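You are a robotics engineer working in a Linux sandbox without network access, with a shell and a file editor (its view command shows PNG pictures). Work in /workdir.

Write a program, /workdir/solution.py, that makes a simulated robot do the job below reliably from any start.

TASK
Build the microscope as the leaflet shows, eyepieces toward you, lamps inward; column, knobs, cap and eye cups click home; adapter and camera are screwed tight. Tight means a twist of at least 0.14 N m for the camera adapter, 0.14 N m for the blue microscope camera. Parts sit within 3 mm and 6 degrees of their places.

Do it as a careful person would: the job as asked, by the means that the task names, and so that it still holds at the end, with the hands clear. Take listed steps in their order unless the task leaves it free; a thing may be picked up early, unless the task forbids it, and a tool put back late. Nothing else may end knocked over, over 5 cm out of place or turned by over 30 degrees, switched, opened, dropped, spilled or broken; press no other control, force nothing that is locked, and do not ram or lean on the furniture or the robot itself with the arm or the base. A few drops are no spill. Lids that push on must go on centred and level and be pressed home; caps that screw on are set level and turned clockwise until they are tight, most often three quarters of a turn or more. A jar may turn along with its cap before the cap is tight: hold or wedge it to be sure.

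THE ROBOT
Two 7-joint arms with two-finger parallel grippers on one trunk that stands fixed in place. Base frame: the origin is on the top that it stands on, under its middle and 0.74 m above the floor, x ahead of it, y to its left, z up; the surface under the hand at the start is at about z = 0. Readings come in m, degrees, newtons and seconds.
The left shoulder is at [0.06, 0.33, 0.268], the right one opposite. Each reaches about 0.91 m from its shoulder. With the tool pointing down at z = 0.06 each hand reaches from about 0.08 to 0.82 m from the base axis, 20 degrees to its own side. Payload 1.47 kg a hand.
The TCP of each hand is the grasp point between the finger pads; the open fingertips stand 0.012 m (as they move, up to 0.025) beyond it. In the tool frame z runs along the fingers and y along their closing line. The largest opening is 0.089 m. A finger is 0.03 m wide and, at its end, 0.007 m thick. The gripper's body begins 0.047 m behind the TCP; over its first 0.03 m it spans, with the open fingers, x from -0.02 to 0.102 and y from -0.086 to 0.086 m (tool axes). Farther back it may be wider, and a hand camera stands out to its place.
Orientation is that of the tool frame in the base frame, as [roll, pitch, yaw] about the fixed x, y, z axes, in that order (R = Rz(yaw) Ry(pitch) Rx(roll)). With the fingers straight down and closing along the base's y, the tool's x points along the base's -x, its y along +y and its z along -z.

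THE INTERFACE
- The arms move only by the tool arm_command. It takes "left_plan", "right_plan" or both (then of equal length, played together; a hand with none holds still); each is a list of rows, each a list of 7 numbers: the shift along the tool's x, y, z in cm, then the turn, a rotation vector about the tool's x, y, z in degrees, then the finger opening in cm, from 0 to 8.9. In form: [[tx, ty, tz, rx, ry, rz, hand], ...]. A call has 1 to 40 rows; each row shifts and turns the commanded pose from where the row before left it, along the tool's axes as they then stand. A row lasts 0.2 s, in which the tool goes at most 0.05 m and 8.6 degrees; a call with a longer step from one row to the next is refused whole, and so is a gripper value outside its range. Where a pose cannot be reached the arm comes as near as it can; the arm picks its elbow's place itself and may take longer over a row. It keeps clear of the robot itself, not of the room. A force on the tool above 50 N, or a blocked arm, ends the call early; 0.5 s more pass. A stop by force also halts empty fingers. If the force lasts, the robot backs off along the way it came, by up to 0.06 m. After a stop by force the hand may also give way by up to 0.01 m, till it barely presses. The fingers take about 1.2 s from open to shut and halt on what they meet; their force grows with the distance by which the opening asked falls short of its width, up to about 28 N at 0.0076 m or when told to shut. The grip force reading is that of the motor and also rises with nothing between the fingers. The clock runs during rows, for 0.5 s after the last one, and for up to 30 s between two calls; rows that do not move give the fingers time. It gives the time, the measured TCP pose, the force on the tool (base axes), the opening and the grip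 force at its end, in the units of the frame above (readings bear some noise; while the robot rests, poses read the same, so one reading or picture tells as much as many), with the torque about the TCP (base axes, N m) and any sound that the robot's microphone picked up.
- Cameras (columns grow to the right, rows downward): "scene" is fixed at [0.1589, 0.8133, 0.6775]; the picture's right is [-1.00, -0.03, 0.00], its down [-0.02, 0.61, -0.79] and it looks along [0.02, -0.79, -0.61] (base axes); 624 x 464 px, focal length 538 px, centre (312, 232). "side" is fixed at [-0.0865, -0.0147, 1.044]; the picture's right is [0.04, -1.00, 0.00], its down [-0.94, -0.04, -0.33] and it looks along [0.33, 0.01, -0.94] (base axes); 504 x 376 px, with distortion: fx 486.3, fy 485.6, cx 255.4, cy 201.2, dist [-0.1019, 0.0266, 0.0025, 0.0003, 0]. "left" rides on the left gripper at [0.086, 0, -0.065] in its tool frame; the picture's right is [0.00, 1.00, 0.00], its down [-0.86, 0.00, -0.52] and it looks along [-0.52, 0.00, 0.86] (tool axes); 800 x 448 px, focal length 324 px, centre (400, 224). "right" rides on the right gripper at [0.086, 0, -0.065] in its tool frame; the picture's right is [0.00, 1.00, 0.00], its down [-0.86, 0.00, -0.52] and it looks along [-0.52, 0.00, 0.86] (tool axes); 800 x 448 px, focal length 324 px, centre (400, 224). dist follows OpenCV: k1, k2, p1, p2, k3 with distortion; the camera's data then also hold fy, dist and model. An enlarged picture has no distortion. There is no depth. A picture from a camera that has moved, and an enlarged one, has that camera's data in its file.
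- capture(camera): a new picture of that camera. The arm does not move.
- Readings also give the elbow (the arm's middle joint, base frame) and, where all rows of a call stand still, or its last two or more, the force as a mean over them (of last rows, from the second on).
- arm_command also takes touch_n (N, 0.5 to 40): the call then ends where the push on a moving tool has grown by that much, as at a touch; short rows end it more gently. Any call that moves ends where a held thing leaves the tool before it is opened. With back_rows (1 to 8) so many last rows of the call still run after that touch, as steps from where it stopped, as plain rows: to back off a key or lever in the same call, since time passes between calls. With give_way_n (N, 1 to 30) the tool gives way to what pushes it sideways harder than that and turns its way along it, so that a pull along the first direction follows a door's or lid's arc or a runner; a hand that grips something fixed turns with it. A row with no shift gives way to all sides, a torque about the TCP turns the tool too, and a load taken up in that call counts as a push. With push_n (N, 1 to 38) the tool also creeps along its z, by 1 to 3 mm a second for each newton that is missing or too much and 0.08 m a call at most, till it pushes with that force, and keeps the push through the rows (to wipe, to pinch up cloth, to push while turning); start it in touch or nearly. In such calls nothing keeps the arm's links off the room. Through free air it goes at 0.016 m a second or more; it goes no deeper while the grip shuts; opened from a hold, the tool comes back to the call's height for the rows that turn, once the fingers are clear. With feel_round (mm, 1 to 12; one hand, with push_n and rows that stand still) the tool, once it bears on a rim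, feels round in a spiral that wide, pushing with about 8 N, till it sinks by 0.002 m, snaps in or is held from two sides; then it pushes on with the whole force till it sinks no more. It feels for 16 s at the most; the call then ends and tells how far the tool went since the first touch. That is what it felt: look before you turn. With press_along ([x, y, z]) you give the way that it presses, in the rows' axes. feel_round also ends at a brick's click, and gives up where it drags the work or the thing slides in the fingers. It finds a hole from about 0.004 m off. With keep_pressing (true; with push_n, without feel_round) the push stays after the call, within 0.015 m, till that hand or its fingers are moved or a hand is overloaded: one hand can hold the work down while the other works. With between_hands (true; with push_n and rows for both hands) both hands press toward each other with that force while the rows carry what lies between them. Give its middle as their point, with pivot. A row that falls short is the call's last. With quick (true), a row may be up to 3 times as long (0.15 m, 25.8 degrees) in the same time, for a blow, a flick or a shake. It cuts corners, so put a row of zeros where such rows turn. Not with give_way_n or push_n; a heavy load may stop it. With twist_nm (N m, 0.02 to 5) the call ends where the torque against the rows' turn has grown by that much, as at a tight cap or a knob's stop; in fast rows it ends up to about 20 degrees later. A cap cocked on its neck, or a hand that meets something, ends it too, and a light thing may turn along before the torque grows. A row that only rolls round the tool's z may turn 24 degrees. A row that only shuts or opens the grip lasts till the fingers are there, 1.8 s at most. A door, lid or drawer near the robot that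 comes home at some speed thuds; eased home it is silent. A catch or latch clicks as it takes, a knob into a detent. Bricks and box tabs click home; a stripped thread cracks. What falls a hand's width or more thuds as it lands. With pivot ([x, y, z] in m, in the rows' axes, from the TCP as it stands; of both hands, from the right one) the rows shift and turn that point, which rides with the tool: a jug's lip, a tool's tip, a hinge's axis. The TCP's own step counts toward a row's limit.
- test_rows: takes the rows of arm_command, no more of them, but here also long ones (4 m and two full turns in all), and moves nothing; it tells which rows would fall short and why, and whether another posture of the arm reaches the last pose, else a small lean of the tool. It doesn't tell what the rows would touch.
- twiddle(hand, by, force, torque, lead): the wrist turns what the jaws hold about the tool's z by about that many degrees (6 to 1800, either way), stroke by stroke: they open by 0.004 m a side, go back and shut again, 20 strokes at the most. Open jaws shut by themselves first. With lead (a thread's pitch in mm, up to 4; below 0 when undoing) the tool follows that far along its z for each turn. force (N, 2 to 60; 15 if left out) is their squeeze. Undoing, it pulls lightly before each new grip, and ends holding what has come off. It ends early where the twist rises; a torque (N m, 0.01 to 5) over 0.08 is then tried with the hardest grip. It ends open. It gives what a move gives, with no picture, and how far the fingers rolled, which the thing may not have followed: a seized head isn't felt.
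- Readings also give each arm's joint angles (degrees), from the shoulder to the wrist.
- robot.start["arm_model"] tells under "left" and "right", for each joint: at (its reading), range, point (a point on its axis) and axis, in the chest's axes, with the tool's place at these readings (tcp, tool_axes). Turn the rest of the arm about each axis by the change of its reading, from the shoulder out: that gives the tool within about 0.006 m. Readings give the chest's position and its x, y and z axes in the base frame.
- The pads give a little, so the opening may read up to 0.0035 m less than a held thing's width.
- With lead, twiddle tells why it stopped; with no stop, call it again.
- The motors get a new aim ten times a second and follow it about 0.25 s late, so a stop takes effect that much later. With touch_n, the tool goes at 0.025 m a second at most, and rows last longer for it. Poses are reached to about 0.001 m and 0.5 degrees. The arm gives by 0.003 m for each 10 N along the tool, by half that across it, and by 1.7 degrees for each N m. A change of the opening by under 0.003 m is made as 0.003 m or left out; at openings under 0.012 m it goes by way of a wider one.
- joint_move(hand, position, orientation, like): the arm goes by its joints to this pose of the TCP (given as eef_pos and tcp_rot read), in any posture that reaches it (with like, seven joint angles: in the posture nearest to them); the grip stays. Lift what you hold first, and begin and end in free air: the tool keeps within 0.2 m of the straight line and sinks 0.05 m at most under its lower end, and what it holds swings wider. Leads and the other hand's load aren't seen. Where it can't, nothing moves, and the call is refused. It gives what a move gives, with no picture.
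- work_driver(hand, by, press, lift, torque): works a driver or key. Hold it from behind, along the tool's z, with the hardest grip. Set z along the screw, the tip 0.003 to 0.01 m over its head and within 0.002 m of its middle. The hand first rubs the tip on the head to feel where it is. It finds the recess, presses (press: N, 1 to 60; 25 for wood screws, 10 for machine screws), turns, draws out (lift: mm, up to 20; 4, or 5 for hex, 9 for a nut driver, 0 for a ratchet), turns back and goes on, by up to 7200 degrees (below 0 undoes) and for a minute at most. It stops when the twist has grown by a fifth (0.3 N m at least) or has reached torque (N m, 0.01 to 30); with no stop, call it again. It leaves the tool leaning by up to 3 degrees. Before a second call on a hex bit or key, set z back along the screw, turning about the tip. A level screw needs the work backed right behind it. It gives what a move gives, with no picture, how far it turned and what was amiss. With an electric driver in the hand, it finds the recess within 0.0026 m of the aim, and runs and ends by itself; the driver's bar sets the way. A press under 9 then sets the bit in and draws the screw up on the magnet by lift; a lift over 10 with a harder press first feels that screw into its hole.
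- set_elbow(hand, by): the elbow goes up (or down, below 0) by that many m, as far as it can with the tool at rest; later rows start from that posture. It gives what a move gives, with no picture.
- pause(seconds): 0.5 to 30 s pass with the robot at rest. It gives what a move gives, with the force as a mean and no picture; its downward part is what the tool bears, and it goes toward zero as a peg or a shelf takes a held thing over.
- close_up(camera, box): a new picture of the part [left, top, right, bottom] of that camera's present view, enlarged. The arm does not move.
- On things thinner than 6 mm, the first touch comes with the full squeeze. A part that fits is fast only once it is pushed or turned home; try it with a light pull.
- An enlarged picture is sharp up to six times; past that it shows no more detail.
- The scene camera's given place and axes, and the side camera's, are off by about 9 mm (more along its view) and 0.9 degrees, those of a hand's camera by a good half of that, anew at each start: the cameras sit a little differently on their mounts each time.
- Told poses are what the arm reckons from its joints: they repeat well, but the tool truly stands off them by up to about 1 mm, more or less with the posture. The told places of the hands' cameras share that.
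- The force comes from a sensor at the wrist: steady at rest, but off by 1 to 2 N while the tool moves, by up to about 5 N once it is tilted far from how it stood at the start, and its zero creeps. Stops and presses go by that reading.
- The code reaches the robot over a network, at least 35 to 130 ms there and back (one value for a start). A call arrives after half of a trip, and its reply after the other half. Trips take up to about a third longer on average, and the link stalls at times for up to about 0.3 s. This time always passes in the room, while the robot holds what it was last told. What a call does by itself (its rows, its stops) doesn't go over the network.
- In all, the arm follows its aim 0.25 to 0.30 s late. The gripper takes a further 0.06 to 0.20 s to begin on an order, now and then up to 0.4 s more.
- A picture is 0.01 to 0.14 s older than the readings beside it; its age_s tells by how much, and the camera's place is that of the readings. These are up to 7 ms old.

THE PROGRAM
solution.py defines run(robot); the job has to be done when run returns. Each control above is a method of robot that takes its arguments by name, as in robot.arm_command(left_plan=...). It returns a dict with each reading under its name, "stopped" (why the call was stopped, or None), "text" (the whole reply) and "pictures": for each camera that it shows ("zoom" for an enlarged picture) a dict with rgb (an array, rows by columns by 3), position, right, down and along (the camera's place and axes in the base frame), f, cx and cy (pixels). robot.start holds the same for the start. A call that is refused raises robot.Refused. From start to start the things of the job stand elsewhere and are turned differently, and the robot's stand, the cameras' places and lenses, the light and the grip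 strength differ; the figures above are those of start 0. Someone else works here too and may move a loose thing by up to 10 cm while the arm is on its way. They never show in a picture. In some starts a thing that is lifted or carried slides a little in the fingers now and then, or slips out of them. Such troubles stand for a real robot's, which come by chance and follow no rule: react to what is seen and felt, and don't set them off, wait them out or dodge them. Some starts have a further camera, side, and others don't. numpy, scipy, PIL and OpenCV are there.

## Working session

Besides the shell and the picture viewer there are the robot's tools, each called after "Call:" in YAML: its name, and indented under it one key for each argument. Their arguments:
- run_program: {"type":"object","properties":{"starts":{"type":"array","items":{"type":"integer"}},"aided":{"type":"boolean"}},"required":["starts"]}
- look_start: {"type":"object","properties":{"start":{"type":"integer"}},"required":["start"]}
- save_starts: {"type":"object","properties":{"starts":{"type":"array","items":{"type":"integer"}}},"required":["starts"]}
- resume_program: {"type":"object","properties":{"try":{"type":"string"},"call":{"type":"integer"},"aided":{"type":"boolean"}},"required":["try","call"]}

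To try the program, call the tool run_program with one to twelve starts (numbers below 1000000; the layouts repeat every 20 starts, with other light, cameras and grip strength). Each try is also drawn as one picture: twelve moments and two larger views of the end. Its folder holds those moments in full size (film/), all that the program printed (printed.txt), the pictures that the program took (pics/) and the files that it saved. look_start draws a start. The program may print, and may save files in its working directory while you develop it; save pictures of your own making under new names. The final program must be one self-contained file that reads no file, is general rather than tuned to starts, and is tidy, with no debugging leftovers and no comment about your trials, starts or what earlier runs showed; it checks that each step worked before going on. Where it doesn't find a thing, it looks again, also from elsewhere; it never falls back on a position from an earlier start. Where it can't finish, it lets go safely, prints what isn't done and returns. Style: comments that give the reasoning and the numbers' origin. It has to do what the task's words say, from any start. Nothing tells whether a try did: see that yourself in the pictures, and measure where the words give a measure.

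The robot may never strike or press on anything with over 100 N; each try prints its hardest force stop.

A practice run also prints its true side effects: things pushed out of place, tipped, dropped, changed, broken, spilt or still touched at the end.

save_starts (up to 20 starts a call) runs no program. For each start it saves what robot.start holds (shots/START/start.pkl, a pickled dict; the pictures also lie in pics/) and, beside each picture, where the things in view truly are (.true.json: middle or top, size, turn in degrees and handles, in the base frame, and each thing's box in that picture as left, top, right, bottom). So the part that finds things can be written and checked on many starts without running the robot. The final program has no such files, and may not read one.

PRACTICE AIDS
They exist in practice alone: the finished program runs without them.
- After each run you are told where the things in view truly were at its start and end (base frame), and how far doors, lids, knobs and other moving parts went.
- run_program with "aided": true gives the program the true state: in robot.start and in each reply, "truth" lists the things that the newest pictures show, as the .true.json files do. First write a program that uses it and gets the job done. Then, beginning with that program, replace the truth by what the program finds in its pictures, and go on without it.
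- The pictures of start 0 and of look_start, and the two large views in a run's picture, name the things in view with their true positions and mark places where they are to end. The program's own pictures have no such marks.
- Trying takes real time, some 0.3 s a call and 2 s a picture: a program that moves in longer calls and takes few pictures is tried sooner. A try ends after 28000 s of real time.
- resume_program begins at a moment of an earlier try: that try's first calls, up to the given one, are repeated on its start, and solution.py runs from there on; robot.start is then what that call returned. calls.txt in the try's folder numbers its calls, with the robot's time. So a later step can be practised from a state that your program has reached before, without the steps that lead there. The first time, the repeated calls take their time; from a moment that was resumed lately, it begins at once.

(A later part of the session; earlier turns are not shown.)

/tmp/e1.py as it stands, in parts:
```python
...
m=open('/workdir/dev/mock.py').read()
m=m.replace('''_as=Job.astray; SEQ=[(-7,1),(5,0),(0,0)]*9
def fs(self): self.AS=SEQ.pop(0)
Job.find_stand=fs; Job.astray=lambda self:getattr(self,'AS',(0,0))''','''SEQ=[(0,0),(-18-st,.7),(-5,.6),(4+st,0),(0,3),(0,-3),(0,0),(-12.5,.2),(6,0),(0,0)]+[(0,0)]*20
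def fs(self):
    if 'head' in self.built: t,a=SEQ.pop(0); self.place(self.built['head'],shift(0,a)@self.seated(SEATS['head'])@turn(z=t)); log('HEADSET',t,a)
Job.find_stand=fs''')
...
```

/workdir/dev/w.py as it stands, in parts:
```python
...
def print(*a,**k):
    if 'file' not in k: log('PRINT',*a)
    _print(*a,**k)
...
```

View /workdir/pics/end052.png

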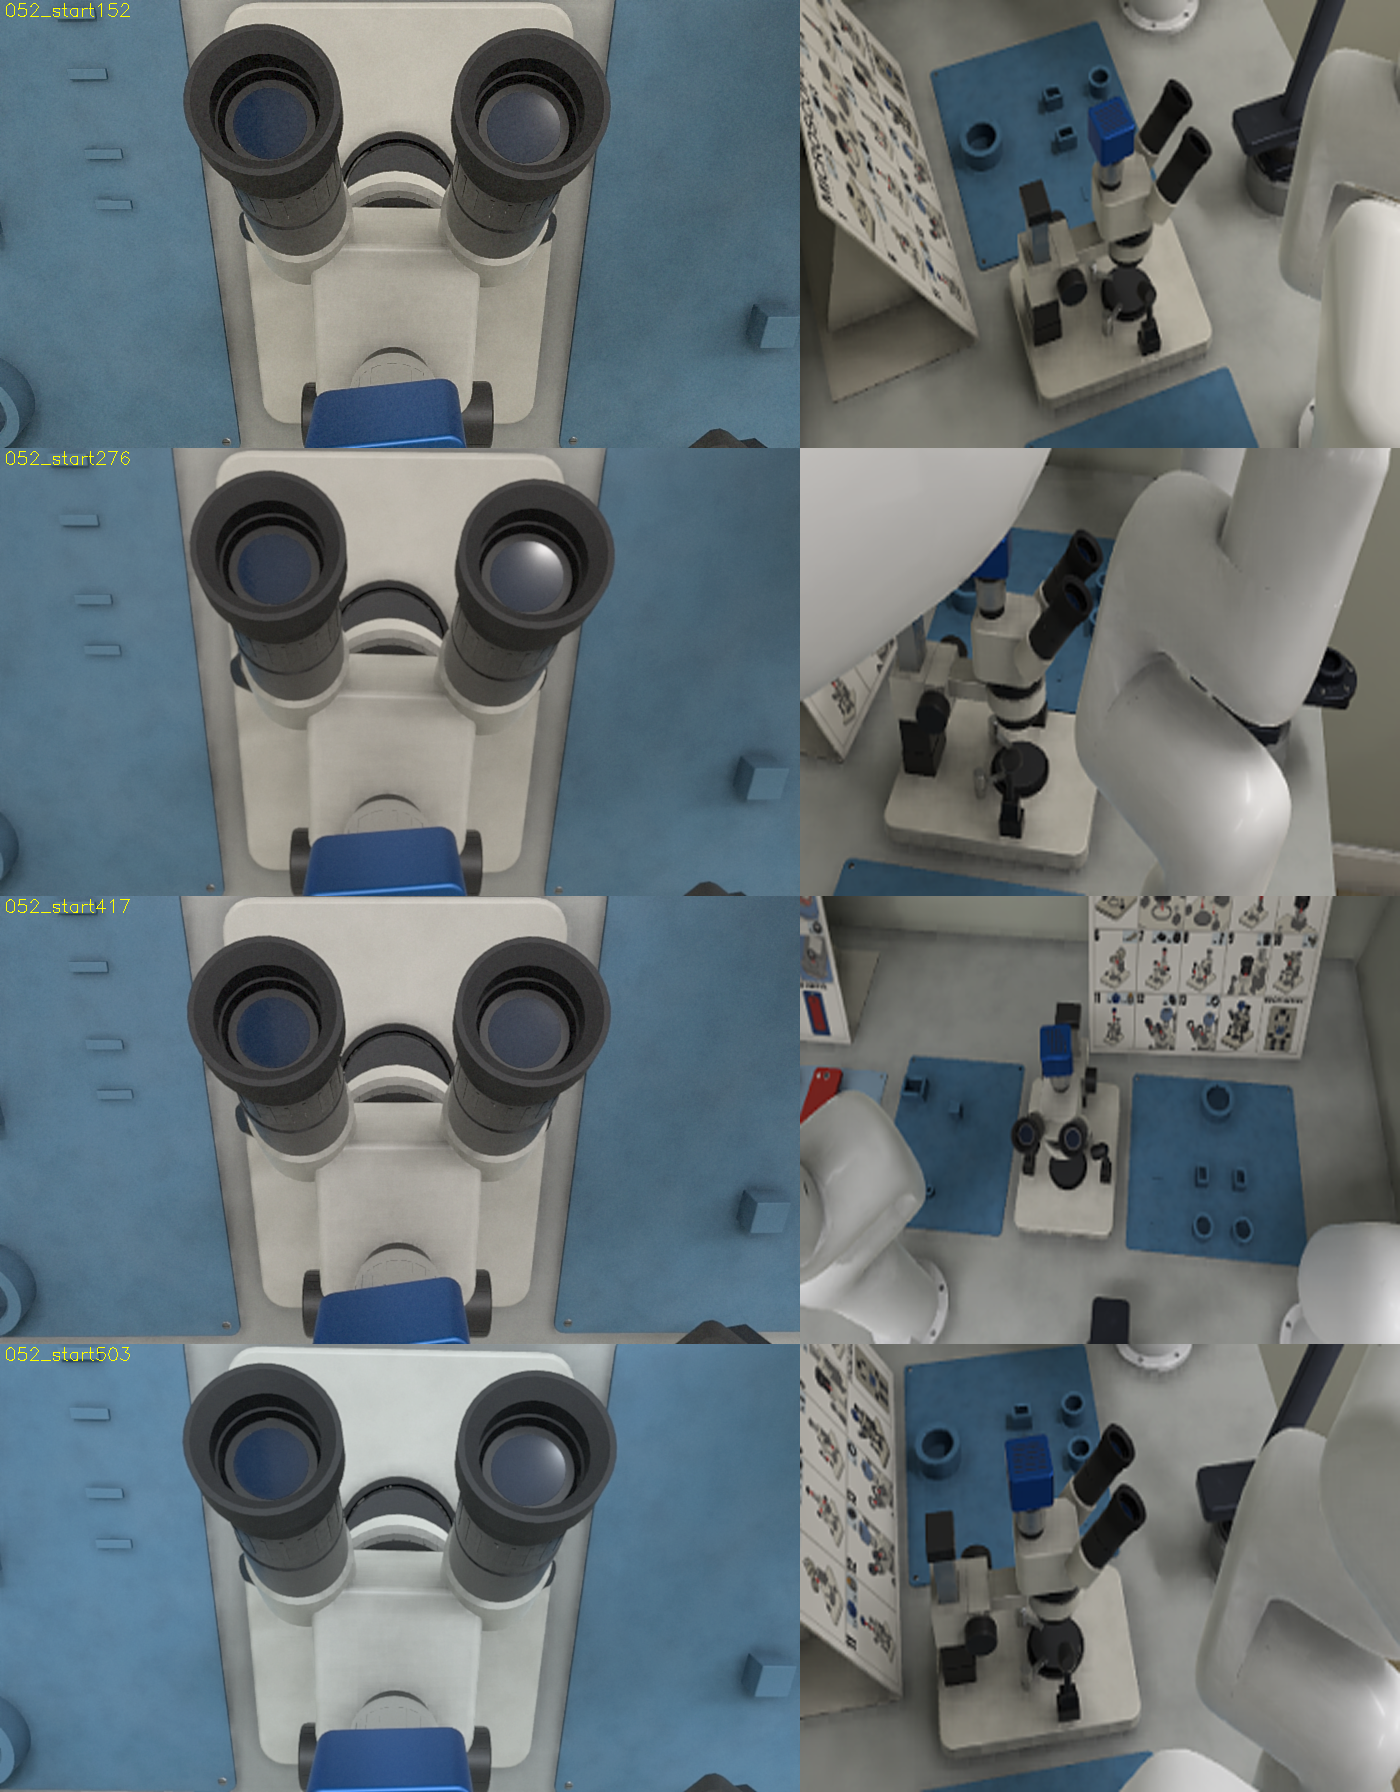

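```bash
cd /workdir; awk '$1>=268 && $1<=362' runs/052_start152/log.txt | cut -c1-190; echo; awk '$1>=186 && $1<=206' runs/052_start503/log.txt | cut -c1-190
```

```text
268 SEE focus arm [268] True met [0.95] moved [ 0.1  0.1 -0.2 -0.   0.   0. ] at [421.5 314.5   4.3   0.2  -0.   -2.6]
269    l 16 {'touch_n': 6} t559 p [386.2 316.   46.6] y178 F [-0.4  0.4 -0.1] M [-0.06, -0.06, 0.02] w68.0    
270 SEE focus arm [270] True met [0.93] moved [ 0.1  0.1  0.1 -0.  -0.   0. ] at [421.7 314.6   4.4   0.2  -0.   -2.6]
270 SEE focus arm [268, 270] True met [0.93] moved [-0.1 -0.1 -0.   0.   0.  -0. ] at [421.6 314.5   4.4   0.2  -0.   -2.6]
271    l 1  t561 p [386.1 316.   46.8] y178 F [ 0.1  0.6 -0.1] M [-0.07, -0.17, 0.0] w54.1    
272    l 4 {'touch_n': 25} t562 p [385.8 316.   55.4] y178 F [ 0.1  0.6 -3.5] M [-0.08, 0.01, 0.0] w54.1    
273    l 4  t564 p [386.3 316.6  95.4] y178 F [-0.1  0.5 -3.3] M [-0.08, -0.03, 0.0] w54.1    
274    l swing  t566 p [338.7 170.5 335.2] y180 F [ 0.4  0.3 -3.6] M [-0.05, 0.06, 0.01] w54.1 q [  30  -30   -1  127    0   84 -150]  
275 SEE column [275] True met [0.81, 0.81, 0.19, 0.56, 0.42, 0.81] moved [ 1.1 -0.3  0.1 -0.   0.   0.2] at [374.   89.9  24.1  -0.    0.    0.1]
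276    l 5  t568 p [339.2  89.6 330.2] y-180 F [ 0.1  0.5 -3.3] M [-0.07, 0.01, 0.01] w54.1    
277    l 16 {'touch_n': 6} t572 p [340.1  89.9 262.4] y-180 F [-0.1  0.5 -3.4] M [-0.09, -0.02, 0.02] w54.1    
278 SEE column [275, 278] True met [0.81, 0.27, 0.81, 0.54, 0.48, 0.81] moved [-0.   0.   0.  -0.   0.   0.1] at [373.9  89.9  24.1  -0.    0.    0.2]
278 HOLD 278 [0.35, 0.93] moved [ 0.5  0.1  2.4  0.  -1.9  0.1]
279    l 4 {'touch_n': 5} t575 p [340.   89.7 258.8] y-180 F [-0.1  0.4 -3.2] M [-0.08, -0.02, 0.01] w54.1    
279    in  off [ -2.8  -0.2 120.9]
284 CREEP [-0.1 -0.   0. ] -> [-0.1 -0.2  0. ] 0.7 p [340.   89.5 250.4] F [-0.2  0.7 -3.2]
285    l 40 {'touch_n': 8} t584 p [340.6  90.1 244.6] y-180 F [-0.5  1.2 -3.9] M [-0.02, 0.04, 0.03] w54.1    ['TOUCH']
286    l 5  t586 p [340.3  89.8 254.4] y-180 F [-0.4  0.3 -3.4] M [-0.05, -0.07, 0.01] w54.1    
287 HOLD 287 [0.93] moved [ 0.   0.   0.  -0.  -0.1 -0. ]
288    l 4  t588 p [340.3  90.1 257.7] y-180 F [-0.1  0.5 -3.6] M [-0.08, -0.02, 0.01] w54.1    
293 CREEP [ 0.2  0.4 -0. ] -> [-0.   0.5 -0. ] 0.4 p [340.1  90.2 250.1] F [ 0.   0.6 -3.2]
294    l 40 {'touch_n': 8} t598 p [340.4  90.3 244.6] y-180 F [ 0.   0.6 -3.4] M [-0.09, 0.05, -0.01] w54.1    ['TOUCH']
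295    l 4  t599 p [340.5  90.  248.6] y-180 F [ 0.1  0.7 -3.8] M [-0.1, 0.01, 0.0] w54.1    
297 CREEP [ 1.7  0.3 -0. ] -> [-0. -0.  0.] -0.6 p [338.8  89.7 248.6] F [-0.1  0.5 -3.3]
298    l 40 {'touch_n': 8} t604 p [340.   89.9 244. ] y-180 F [ 0.6  1.1 -3.7] M [-0.07, 0.04, 0.02] w54.1    ['TOUCH']
299    l 4  t606 p [339.7  89.4 249. ] y-180 F [-0.2  0.6 -3.4] M [-0.1, -0.05, 0.01] w54.1    
301 CREEP [-1.7 -0.3  0. ] -> [-0.8 -0.7  0. ] -0.4 p [340.6  89.  248.8] F [ 0.1  0.8 -3. ]
302    l 40 {'touch_n': 8} t611 p [340.7  89.4 245.5] y-180 F [-1.   1.5 -2.5] M [-0.01, -0.04, 0.07] w54.1    ['TOUCH']
303    l 4  t612 p [340.5  89.2 249.7] y-180 F [ 0.1  0.6 -3.5] M [-0.09, 0.01, 0.02] w54.1    
305 CREEP [ 1.   0.6 -0. ] -> [-0.1  0.2 -0. ] 0.4 p [339.4  88.8 249.6] F [ 0.2  0.6 -3.4]
306    l 40 {'touch_n': 8} t618 p [339.9  89.1 245.3] y-179 F [ 0.6  2.7 -2.8] M [-0.04, -0.03, 0.05] w54.1    ['TOUCH']
307    l 4  t619 p [339.6  88.4 249.6] y-180 F [ 0.1  0.6 -3.8] M [-0.09, 0.02, 0.01] w54.1    
309 CREEP [-1.2 -2.4  0. ] -> [-0.4 -0.4  0. ] 0.4 p [340.4  90.4 249.6] F [ 0.   0.8 -3.6]
310    l 40 {'touch_n': 8} t624 p [340.4  90.2 245.2] y-180 F [ 0.   0.5 -2.4] M [-0.09, 0.03, 0.0] w54.1    ['TOUCH']
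311    l 4  t626 p [340.9  90.8 248.7] y-180 F [ 0.6  0.6 -3.5] M [-0.08, 0.09, 0.01] w54.1    
313 CREEP [ 0.1  2.2 -0. ] -> [ 0.3  0.1 -0. ] -0.2 p [341.1  88.7 249. ] F [ 0.2  0.2 -3.6]
314    l 40 {'touch_n': 8} t631 p [341.1  89.  245.7] y-180 F [-0.2  1.  -2.7] M [-0.01, 0.09, 0.03] w54.1    ['TOUCH']
315    l 4  t632 p [341.   88.9 249.3] y-180 F [ 0.2  0.3 -3.5] M [-0.05, 0.04, 0.01] w54.1    
317 CREEP [ 1.5 -1.9 -0. ] -> [-0.3 -0.2  0. ] 0.1 p [339.2  90.6 249.3] F [ 0.3  0.3 -3.5]
318    l 40 {'touch_n': 8} t643 p [339.6  90.4 142.9] y-180 F [-0.5 -0.4 -2.9] M [-0.17, -0.2, -0.03] w54.1    ['TOUCH']
319 HOLD 319 [0.93] moved [ 0.2 -0.   0.7  0.  -0.3  0. ]
320    l 13 {'touch_n': 9} t645 p [339.5  90.2 142.2] y-180 F [-0.4 -0.1 -4.5] M [-0.15, -0.29, 0.0] w54.1    ['TOUCH']
321 HOLD 321 [0.92] moved [-0.  -0.   0.1  0.   0.   0. ]
322    l 5 {'push_n': 4.0} t647 p [339.6  90.2 142.3] y-180 F [-8.2  1.6  1.4] M [-0.15, -1.12, 0.14] w54.1 q [  34  -11    6  143    4   50 -142]  
323    l 13 {'touch_n': 9} t648 p [339.5  90.1 142.2] y-180 F [-1.3  0.8 -3.4] M [-0.19, -0.32, 0.03] w54.1    ['TOUCH']
324 HOLD 324 [0.93] moved [-0. -0.  0.  0.  0.  0.]
325    l 8 {'push_n': 4.0} t651 p [338.8  90.1 140.8] y-180 F [2.7 0.2 0.6] M [0.02, 0.14, -0.25] w54.1 q [  34  -12    6  145    2   47 -141]  
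326    l 13 {'touch_n': 9} t653 p [337.8  90.2 136.8] y-179 F [ 1.  -0.1 -2.6] M [-0.11, -0.04, -0.02] w54.1    ['heard: pop', 'TOUCH']
326    out off [-0.1  0.7  0.2]
327    l 1  t654 p [337.7  90.2 136.8] y-179 F [ 0.3  0.5 -0.9] M [-0.08, 0.05, 0.02] w66.0    ['heard: snap']
328    l 6  t656 p [333.4  89.9 247.2] y-179 F [ 0.   0.6 -1. ] M [-0.08, 0.0, 0.02] w66.0    
329 SEE column [329] True met [0.53, 0.77, 0.34, 0.06, 0.21, 0.53] moved [ 0.7  0.3 -0.  -0.  -0.   0. ] at [374.7  90.2  24.   -0.   -0.    0.2]
329 SEE focus arm [329] True met [0.86] moved [ 0.9 -0.3  0.5  0.   0.2 -0.2] at [374.3  90.3  92.5   0.   -0.6   0.3]
329 FIT None [-0.4  0.2  0.5  0.  -0.6  0.1] 
329 ===== 6 left knob real 1182
329 CHOSE left lean 0/1 w 34 yaw -91 to 90 0.2s
330    l 1  t659 p [333.4  89.9 247. ] y-179 F [ 0.   0.6 -1. ] M [-0.08, 0.01, 0.02] w44.0    
331    l swing  t662 p [256.5 -77.8 108.1] y-91 F [ 0.1  0.7 -0.4] M [-0.11, 0.02, 0.01] w44.0 q [ 62   7   2 130  -1  43 -26]  
332 SEE focus knob [332] True met [0.85, 0.62, 0.29, 0.75, 0.84, 0.85] moved [ 0.8 -0.3 -0.   0.2 -0.   0.3] at [257.1 -61.2  21.    0.1   0.1 -90.2]
333    l 17 {'touch_n': 6} t667 p [256.9 -78.1  36.9] y-90 F [ 0.2  0.8 -0.2] M [-0.12, 0.01, 0.02] w44.0    
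334 SEE focus knob [334] True met [0.85] moved [ 0.2  1.8  0.1 -0.6  0.  -0.9] at [257.3 -59.4  21.   -0.4  -0.4 -91.1]
334 SEE focus knob [332, 334] True met [0.82, 0.4, 0.46, 0.82, 0.81, 0.83] moved [-0.2 -0.6  0.2 -0.4  0.   0.7] at [257.1 -60.   21.2  -0.7  -0.7 -90.5]
335    l 3  t669 p [256.9 -76.9  38.3] y-90 F [ 0.5  0.5 -0.4] M [-0.07, 0.08, 0.01] w44.0    
336    l 1  t670 p [256.9 -76.9  38.2] y-90 F [ 0.5  0.5 -0.4] M [-0.07, 0.09, 0.02] w33.2    
337    l 6 {'touch_n': 25} t672 p [256.6 -76.4  54.4] y-90 F [ 0.2  0.7 -0.9] M [-0.1, 0.03, 0.01] w33.2    
338    l 4  t675 p [256.5 -76.6  94.4] y-90 F [ 0.5  0.8 -0.7] M [-0.12, 0.08, 0.01] w33.2    
339    l swing  t679 p [423.  164.7 360.1] y90 F [ 0.4  0.4 -0.9] M [-0.04, 0.05, 0.01] w33.2 q [ 26 -16  -1 112   0  83 115]  
340    l 40 {'touch_n': 15} t688 p [420.8 164.4 199.7] y90 F [ 0.1  0.7 -0.9] M [-0.11, 0.0, 0.02] w33.2    
341    l 2 {'touch_n': 15} t689 p [420.8 164.4 199.9] y90 F [ 0.1  0.7 -0.9] M [-0.11, 0.0, 0.02] w33.2    
342 SEE focus arm [342] True met [0.89] moved [-0.3  0.4  0.7  0.   0.1  0.1] at [374.1  90.8  92.7   0.   -0.7   0.4]
343    l 5  t691 p [342.2 165.  196.7] y90 F [ 0.5  0.6 -0.9] M [-0.08, 0.08, 0.01] w33.2    
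344    l 17 {'touch_n': 6} t695 p [343.2 162.5 131.2] y91 F [ 0.5  0.8 -0.6] M [-0.11, 0.08, 0.02] w33.2    
345 SEE focus arm [342, 345] True met [0.93] moved [-0.5 -0.1 -0.1  0.   0.  -0. ] at [373.6  90.6  92.5   0.   -0.7   0.4]
345 HOLD 345 [0.71, 0.96] moved [ 0.2  0.1  1.8 -0.  -3.4 -0. ]
346    l 5 {'touch_n': 5} t697 p [343.1 155.2 132.7] y90 F [-0.2  0.6 -0.9] M [-0.08, -0.04, 0.01] w33.2    
346    in  off [20.4 -0.4  0.1]
351 CREEP [0.5 0.  0. ] -> [ 0.4  0.  -0.5] -0.1 p [343.1 146.1 132.2] F [ 0.   0.6 -1.1]
352    l 20 {'touch_n': 5} t708 p [342.9 134.3 132.4] y90 F [ 0.7  1.7 -0.3] M [-0.15, 0.04, 0.04] w33.2    ['TOUCH']
352    out off [-0.5 -0.1 -0.2]
353    l 1  t709 p [342.9 134.2 132.3] y90 F [ 0.6  0.6 -0.6] M [-0.08, 0.09, 0.01] w42.0    
354    l 5  t710 p [342.4 134.8 203.3] y90 F [ 0.3  0.8 -1.3] M [-0.11, 0.03, 0.01] w42.0    
355 SEE focus arm [355] True met [0.92] moved [ 0.2 -0.5  0.9 -0.   0.   0.1] at [373.9  90.1  92.9   0.   -0.8   0.4]
355 SEE focus knob [355] True met [0.8, 0.41, 0.24, 0.6, 0.76, 0.84] moved [ 0.  -0.2 -1.1 -0.   0.9  1.3] at [343.6 117.9 112.3  -1.3   0.1  91.6]
355 FIT None [ 0.5 -0.1 -2.2 -0.   0.9  1.2] 
355 ===== 7 right knob real 1266
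355 CHOSE left lean 0/1 w 34 yaw 89 to -90 0.1s
356    l 1  t713 p [342.4 134.8 203.1] y90 F [ 0.5  0.9 -1.2] M [-0.12, 0.06, 0.02] w45.2    
357    l 7  t715 p [342.3 134.9 323.1] y90 F [ 0.   0.8 -1. ] M [-0.1, 0.0, 0.01] w45.2    
358    l swing  t717 p [189.7 -61.7 107. ] y89 F [-0.1  0.7 -0.8] M [-0.1, 0.0, 0.01] w45.2 q [ 65   0   7 138   0  42 161]  ['LIKE [ 72.   0.   0. 139.   0.  41. 161.]']
359 SEE focus knob [359] True met [0.85, 0.8, 0.25, 0.84, 0.55, 0.85] moved [ 0.8  0.5  0.2 -0.1  0.  -0.1] at [190.3 -78.2  21.2  -0.1   0.1  89.4]
360    l 17 {'touch_n': 6} t721 p [190.6 -61.6  38.6] y89 F [ 0.4  0.5 -0.6] M [-0.08, 0.05, 0.02] w45.2    
361 SEE focus knob [361] True met [0.84, 0.4, 0.25, 0.82, 0.84, 0.84] moved [ 0.3 -0.9 -0.   0.5 -0.   1.2] at [190.7 -79.2  21.2   0.3  -0.3  90.6]
361 SEE focus knob [359, 361] True met [0.77, 0.38, 0.29, 0.85, 0.81, 0.89] moved [-0.3  0.5 -0.5 -0.5  0.  -1.5] at [190.4 -78.7  20.7  -0.1   0.1  89.1]
362    l 1  t724 p [190.6 -61.2  38.6] y90 F [ 0.3  0.6 -0.7] M [-0.12, 0.03, 0.03] w33.2    

186 CREEP [-0.2  0.4  0. ] -> [-0.6  0.   0. ] -0.3 p [339.4  89.5 247.5] F [ 0.   0.3 -2.9]
187    l 40 {'touch_n': 8} t386 p [339.4  89.8 135. ] y-180 F [-1.8  1.3  2.6] M [-0.04, -0.09, 0.0] w54.1    
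188    l 5 {'touch_n': 8} t388 p [339.2  90.  135. ] y-180 F [-0.2  0.2 -1.8] M [0.0, 0.04, -0.01] w54.1    ['TOUCH']
188    out off [-0.6  1.  -0.8]
189    l 1  t389 p [339.4  89.8 135. ] y-180 F [ 0.3 -0.1  0.1] M [0.02, 0.08, -0.01] w66.0    
190    l 6  t391 p [341.7  89.7 244.8] y-180 F [0.  0.2 0. ] M [-0.02, 0.03, -0.01] w66.0    
191 SEE column [191] True met [0.54, 0.51, 0.54, 0.05, 0.29, 0.54] moved [-3.2  0.8  0.   0.1  0.  -0. ] at [371.1  90.4  24.    0.1   0.   -0.1]
191 SEE focus arm [191] True met [0.89] moved [-0.4 -0.5  0.2  0.1  0.5 -0.2] at [373.9  89.8  92.2   0.1  -0.3   0.1]
191 FIT sits 3.2 mm and 0 degrees off [ 2.9 -0.6  0.2 -0.  -0.3  0.2] 
192    l 4  t393 p [341.2 139.4 270.2] y-180 F [0.1 0.2 0. ] M [-0.02, 0.04, -0.01] w66.0    
193 SEE column [191, 193] True met [0.8, 0.8, 0.8, 0.13, 0.21, 0.8] moved [ 2.8 -0.5 -0.  -0.  -0.  -0.3] at [373.9  89.9  24.    0.1  -0.   -0.4]
193 SEE focus arm [191, 193] True met [0.82, 0.28, 0.52, 0.31, 0.29, 0.82] moved [-0.1 -0.2  0.1 -0.2  0.2  0. ] at [373.8  89.6  92.3  -0.2  -0.2   0.1]
193 FIT None [-0.1 -0.3  0.3 -0.2 -0.2  0.6] 
193 ===== 6 left knob real 763
193 CHOSE left lean 0/1 w 34 yaw -90 to 90 0.2s
194    l 1  t396 p [341.2 139.2 270.1] y-180 F [ 0.3  0.  -0.1] M [0.0, 0.07, -0.02] w44.0    
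195    l swing  t399 p [255.8 -79.3 147. ] y-90 F [-0.1  0.2  0. ] M [-0.01, 0.02, -0.01] w44.0 q [ 56   3   8 128  -1  49 -25]  ['LIKE [ 64.   3.   0. 128.   0.  49. -25.]']
196    l 4  t400 p [256.1 -78.9 108.1] y-90 F [-0.3  0.   0.1] M [0.02, -0.02, -0.01] w44.0    
197 SEE focus knob [197] True met [0.85, 0.62, 0.37, 0.73, 0.87, 0.85] moved [ 1.2 -0.3  0.  -0.3 -0.  -0.1] at [257.  -62.4  21.   -0.2  -0.2 -89.8]
198    l 17 {'touch_n': 6} t405 p [257.2 -80.   38. ] y-90 F [ 0.2 -0.1  0.4] M [0.03, 0.06, 0.0] w44.0    
199 SEE focus knob [199] True met [0.82, 0.5, 0.47, 0.81, 0.87] moved [-0.1  0.1 -0.1  0.7  0.   0.6] at [256.9 -62.3  20.9   0.4   0.4 -89.2]
199 SEE focus knob [197, 199] True met [0.88] moved [ 0.   0.3 -0.2  0.2  0.  -0.1] at [256.9 -62.   20.8   0.5   0.5 -89.4]
200    l 1  t407 p [257.1 -79.9  38. ] y-90 F [0.1 0.  0.3] M [0.0, 0.06, 0.0] w33.2    
201    l 6 {'touch_n': 25} t408 p [256.9 -79.9  53.9] y-90 F [-0.2  0.1 -0.5] M [-0.01, 0.01, -0.01] w33.2    
202    l 4  t411 p [257.  -79.8  93.8] y-90 F [ 0.   0.3 -0.4] M [-0.05, 0.04, -0.01] w33.2    
203    l swing  t415 p [292.1 164.2 241. ] y90 F [0.1 0.  0.1] M [0.02, 0.03, 0.0] w33.2 q [ 34 -38   2 148   0  70 126]  
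204    l 13 {'touch_n': 15} t418 p [292.6 163.6 201.3] y90 F [-0.3  0.2  0.3] M [-0.02, -0.02, -0.01] w33.2    
205 SEE focus arm [205] True met [0.88] moved [ 0.   0.5  0.  -0.   0.  -0.2] at [373.9  90.1  92.   -0.   -0.8  -0.1]
206    l 4  t420 p [342.9 164.9 195.9] y90 F [-0.1 -0.3  0.4] M [0.06, 0.02, -0.01] w33.2    
```

```bash
cd /workdir && cat src/p*.py | cmp - solution.py && echo same && python3 -c "import ast;ast.parse(open('solution.py').read());print('parses')" && wc -l solution.py && awk 'length>120' solution.py | wc -l && grep -nE "open\(|imread|imwrite|pickle|np\.load|np\.save|truth|start [0-9]+|TODO|debug" solution.py | head -20; diff -rq src src_052 && echo "src == src_052"
```

```text
same
parses
2368 solution.py
0
2240:        front = (28, 28 * side, 40)   # the arm folds no tighter than to start 6 mm back
src == src_052
```

```bash
cd /workdir && cat dev/mk.sh && sed -n 1,45p solution.py && tail -n 60 solution.py
```

```text
for s in "$@"; do (python3 /workdir/dev/mock.py $s > /tmp/mk$s.txt 2>&1; grep -v "^[0-9]* *[lr] [0-9s]" /tmp/mock$s/log.txt | grep -v " out \| in  off\|CREEP\|FIT None" | cut -c1-200 | awk '/=====/{printf "| %s %s: ",$4,$5; next}/CHOSE/{printf "%s L%s y%s>%s %s ",$3,$5,$9,$11,$12;next}{print}' >> /tmp/mk$s.txt) & done; wait; for s in "$@"; do cat /tmp/mk$s.txt; echo; done
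"""Builds the microscope from its kit, in the leaflet's order.

The hands' cameras first sweep the bench. They are calibrated on the fingers and on the base, and
each part is found by laying a model of its edges on the pictures. For each step the program then
chooses a hand and a grasp, looks at the part once more, takes it, measures the seat and how the
part lies between the pads, and slides it in by touch. What clicks is pressed till the click is
heard, and what screws is turned till the twist is well over 0.14 N m. While the optics go on, the
other hand steadies the column. Each part is looked at in its seat; one that has been moved or has
slipped is searched for and taken again.
"""

import contextlib
import functools
import itertools
import re

import cv2
import numpy as np
from scipy.spatial.transform import Rotation

# ----------------------------------------------------------------------------------------
# Frames. Lengths are in mm and angles in degrees throughout; a pose is a 4 x 4 matrix.
# ----------------------------------------------------------------------------------------

UP = np.array([0.0, 0.0, 1.0])


def shift(x=0.0, y=0.0, z=0.0):
    pose = np.eye(4)
    pose[:3, 3] = x, y, z
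    return pose


def turn(x=0.0, y=0.0, z=0.0):
    """The turn by this rotation vector."""
    pose = np.eye(4)
    pose[:3, :3] = cv2.Rodrigues(np.radians([x, y, z]))[0]
    return pose


def twist(six):
    """A shift followed by a turn, from their six numbers."""
    pose = turn(*six[3:])
    pose[:3, 3] = six[:3]
    return pose
        """One step of the leaflet, tried again where it goes wrong."""
        self.barred.clear()
        retakes = 2
        for tried in range(TRIES):
            try:
                if tried % 4 == 3:   # what keeps going wrong may come from a stand that has slid
                    self.find_stand()
                if seat.name not in self.built:
                    if not (self.busy.part or self.fell_in(seat)):
                        self.take(seat)
                    if self.busy.part:
                        self.put(self.busy, seat)
                    wrong = self.confirm(self.busy, seat)
                    if wrong == GONE:
                        self.look_for_stray(seat)
                    elif wrong and seat.finish in (RESTS, WAITS) and retakes and self.unclicked() <= 0:
                        retakes -= 1
                        self.built.pop(seat.name).parent = None
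                        raise Failure(f"it {wrong}")
                    if wrong and seat.finish in (RESTS, SCREWS):   # of the others the click tells
                        self.doubts.append(f"the {seat.name} {wrong}")
                    self.square_up()
                self.secure(seat)
                if seat.name in ("head", "camera", STEPS[-1].name):
                    self.straighten_head(seat)
                return
            except DeadEnd:
                raise
            except Failure as failure:
                print(f"The {seat.name}: {failure}.")
                for hand in (self.busy, self.other(self.busy)):
                    self.recover(hand)
        raise Failure(f"the {seat.name} couldn't be fitted in {TRIES} tries")

    def clear_hands(self):
        """Puts down what is still held, and takes both hands away."""
        for hand in (self.busy, self.other(self.busy)):
            try:
                if hand.part:
                    self.put_down(hand, hand.part.source)
                self.park(hand)
            except Failure as failure:
                print(f"The {hand.name} hand stays where it is: {failure}.")


def run(robot):
    job = Job(robot)
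    try:
        job.survey()
        for seat in STEPS:
            job.do(seat)
    except Failure as failure:
        print(f"Stopping: {failure}.")
    job.clear_hands()
    if job.unclicked() > 0:
        job.doubts.append("something was heard to come undone in the end")
    undone = [seat.name for seat in STEPS if seat.name not in job.built]
    print(f"Not done: {', '.join(undone)}." if undone else "All parts are fitted.")
    for doubt in job.doubts:
        print(f"Not sure: {doubt}.")
```

```bash
cd /tmp && python3 -B -c "
import importlib.util as u
s=u.spec_from_file_location('solution','/workdir/solution.py'); m=u.module_from_spec(s); s.loader.exec_module(m)
print(callable(m.run), [x.name for x in m.STEPS])"
```

```text
True ['stage plate', 'right clip', 'left clip', 'column', 'spacer', 'focus arm', 'left knob', 'right knob', 'column cap', 'left lamp', 'right lamp', 'objective', 'head', 'camera adapter', 'camera', 'left eyepiece', 'right eyepiece', 'left eye cup', 'right eye cup']
```

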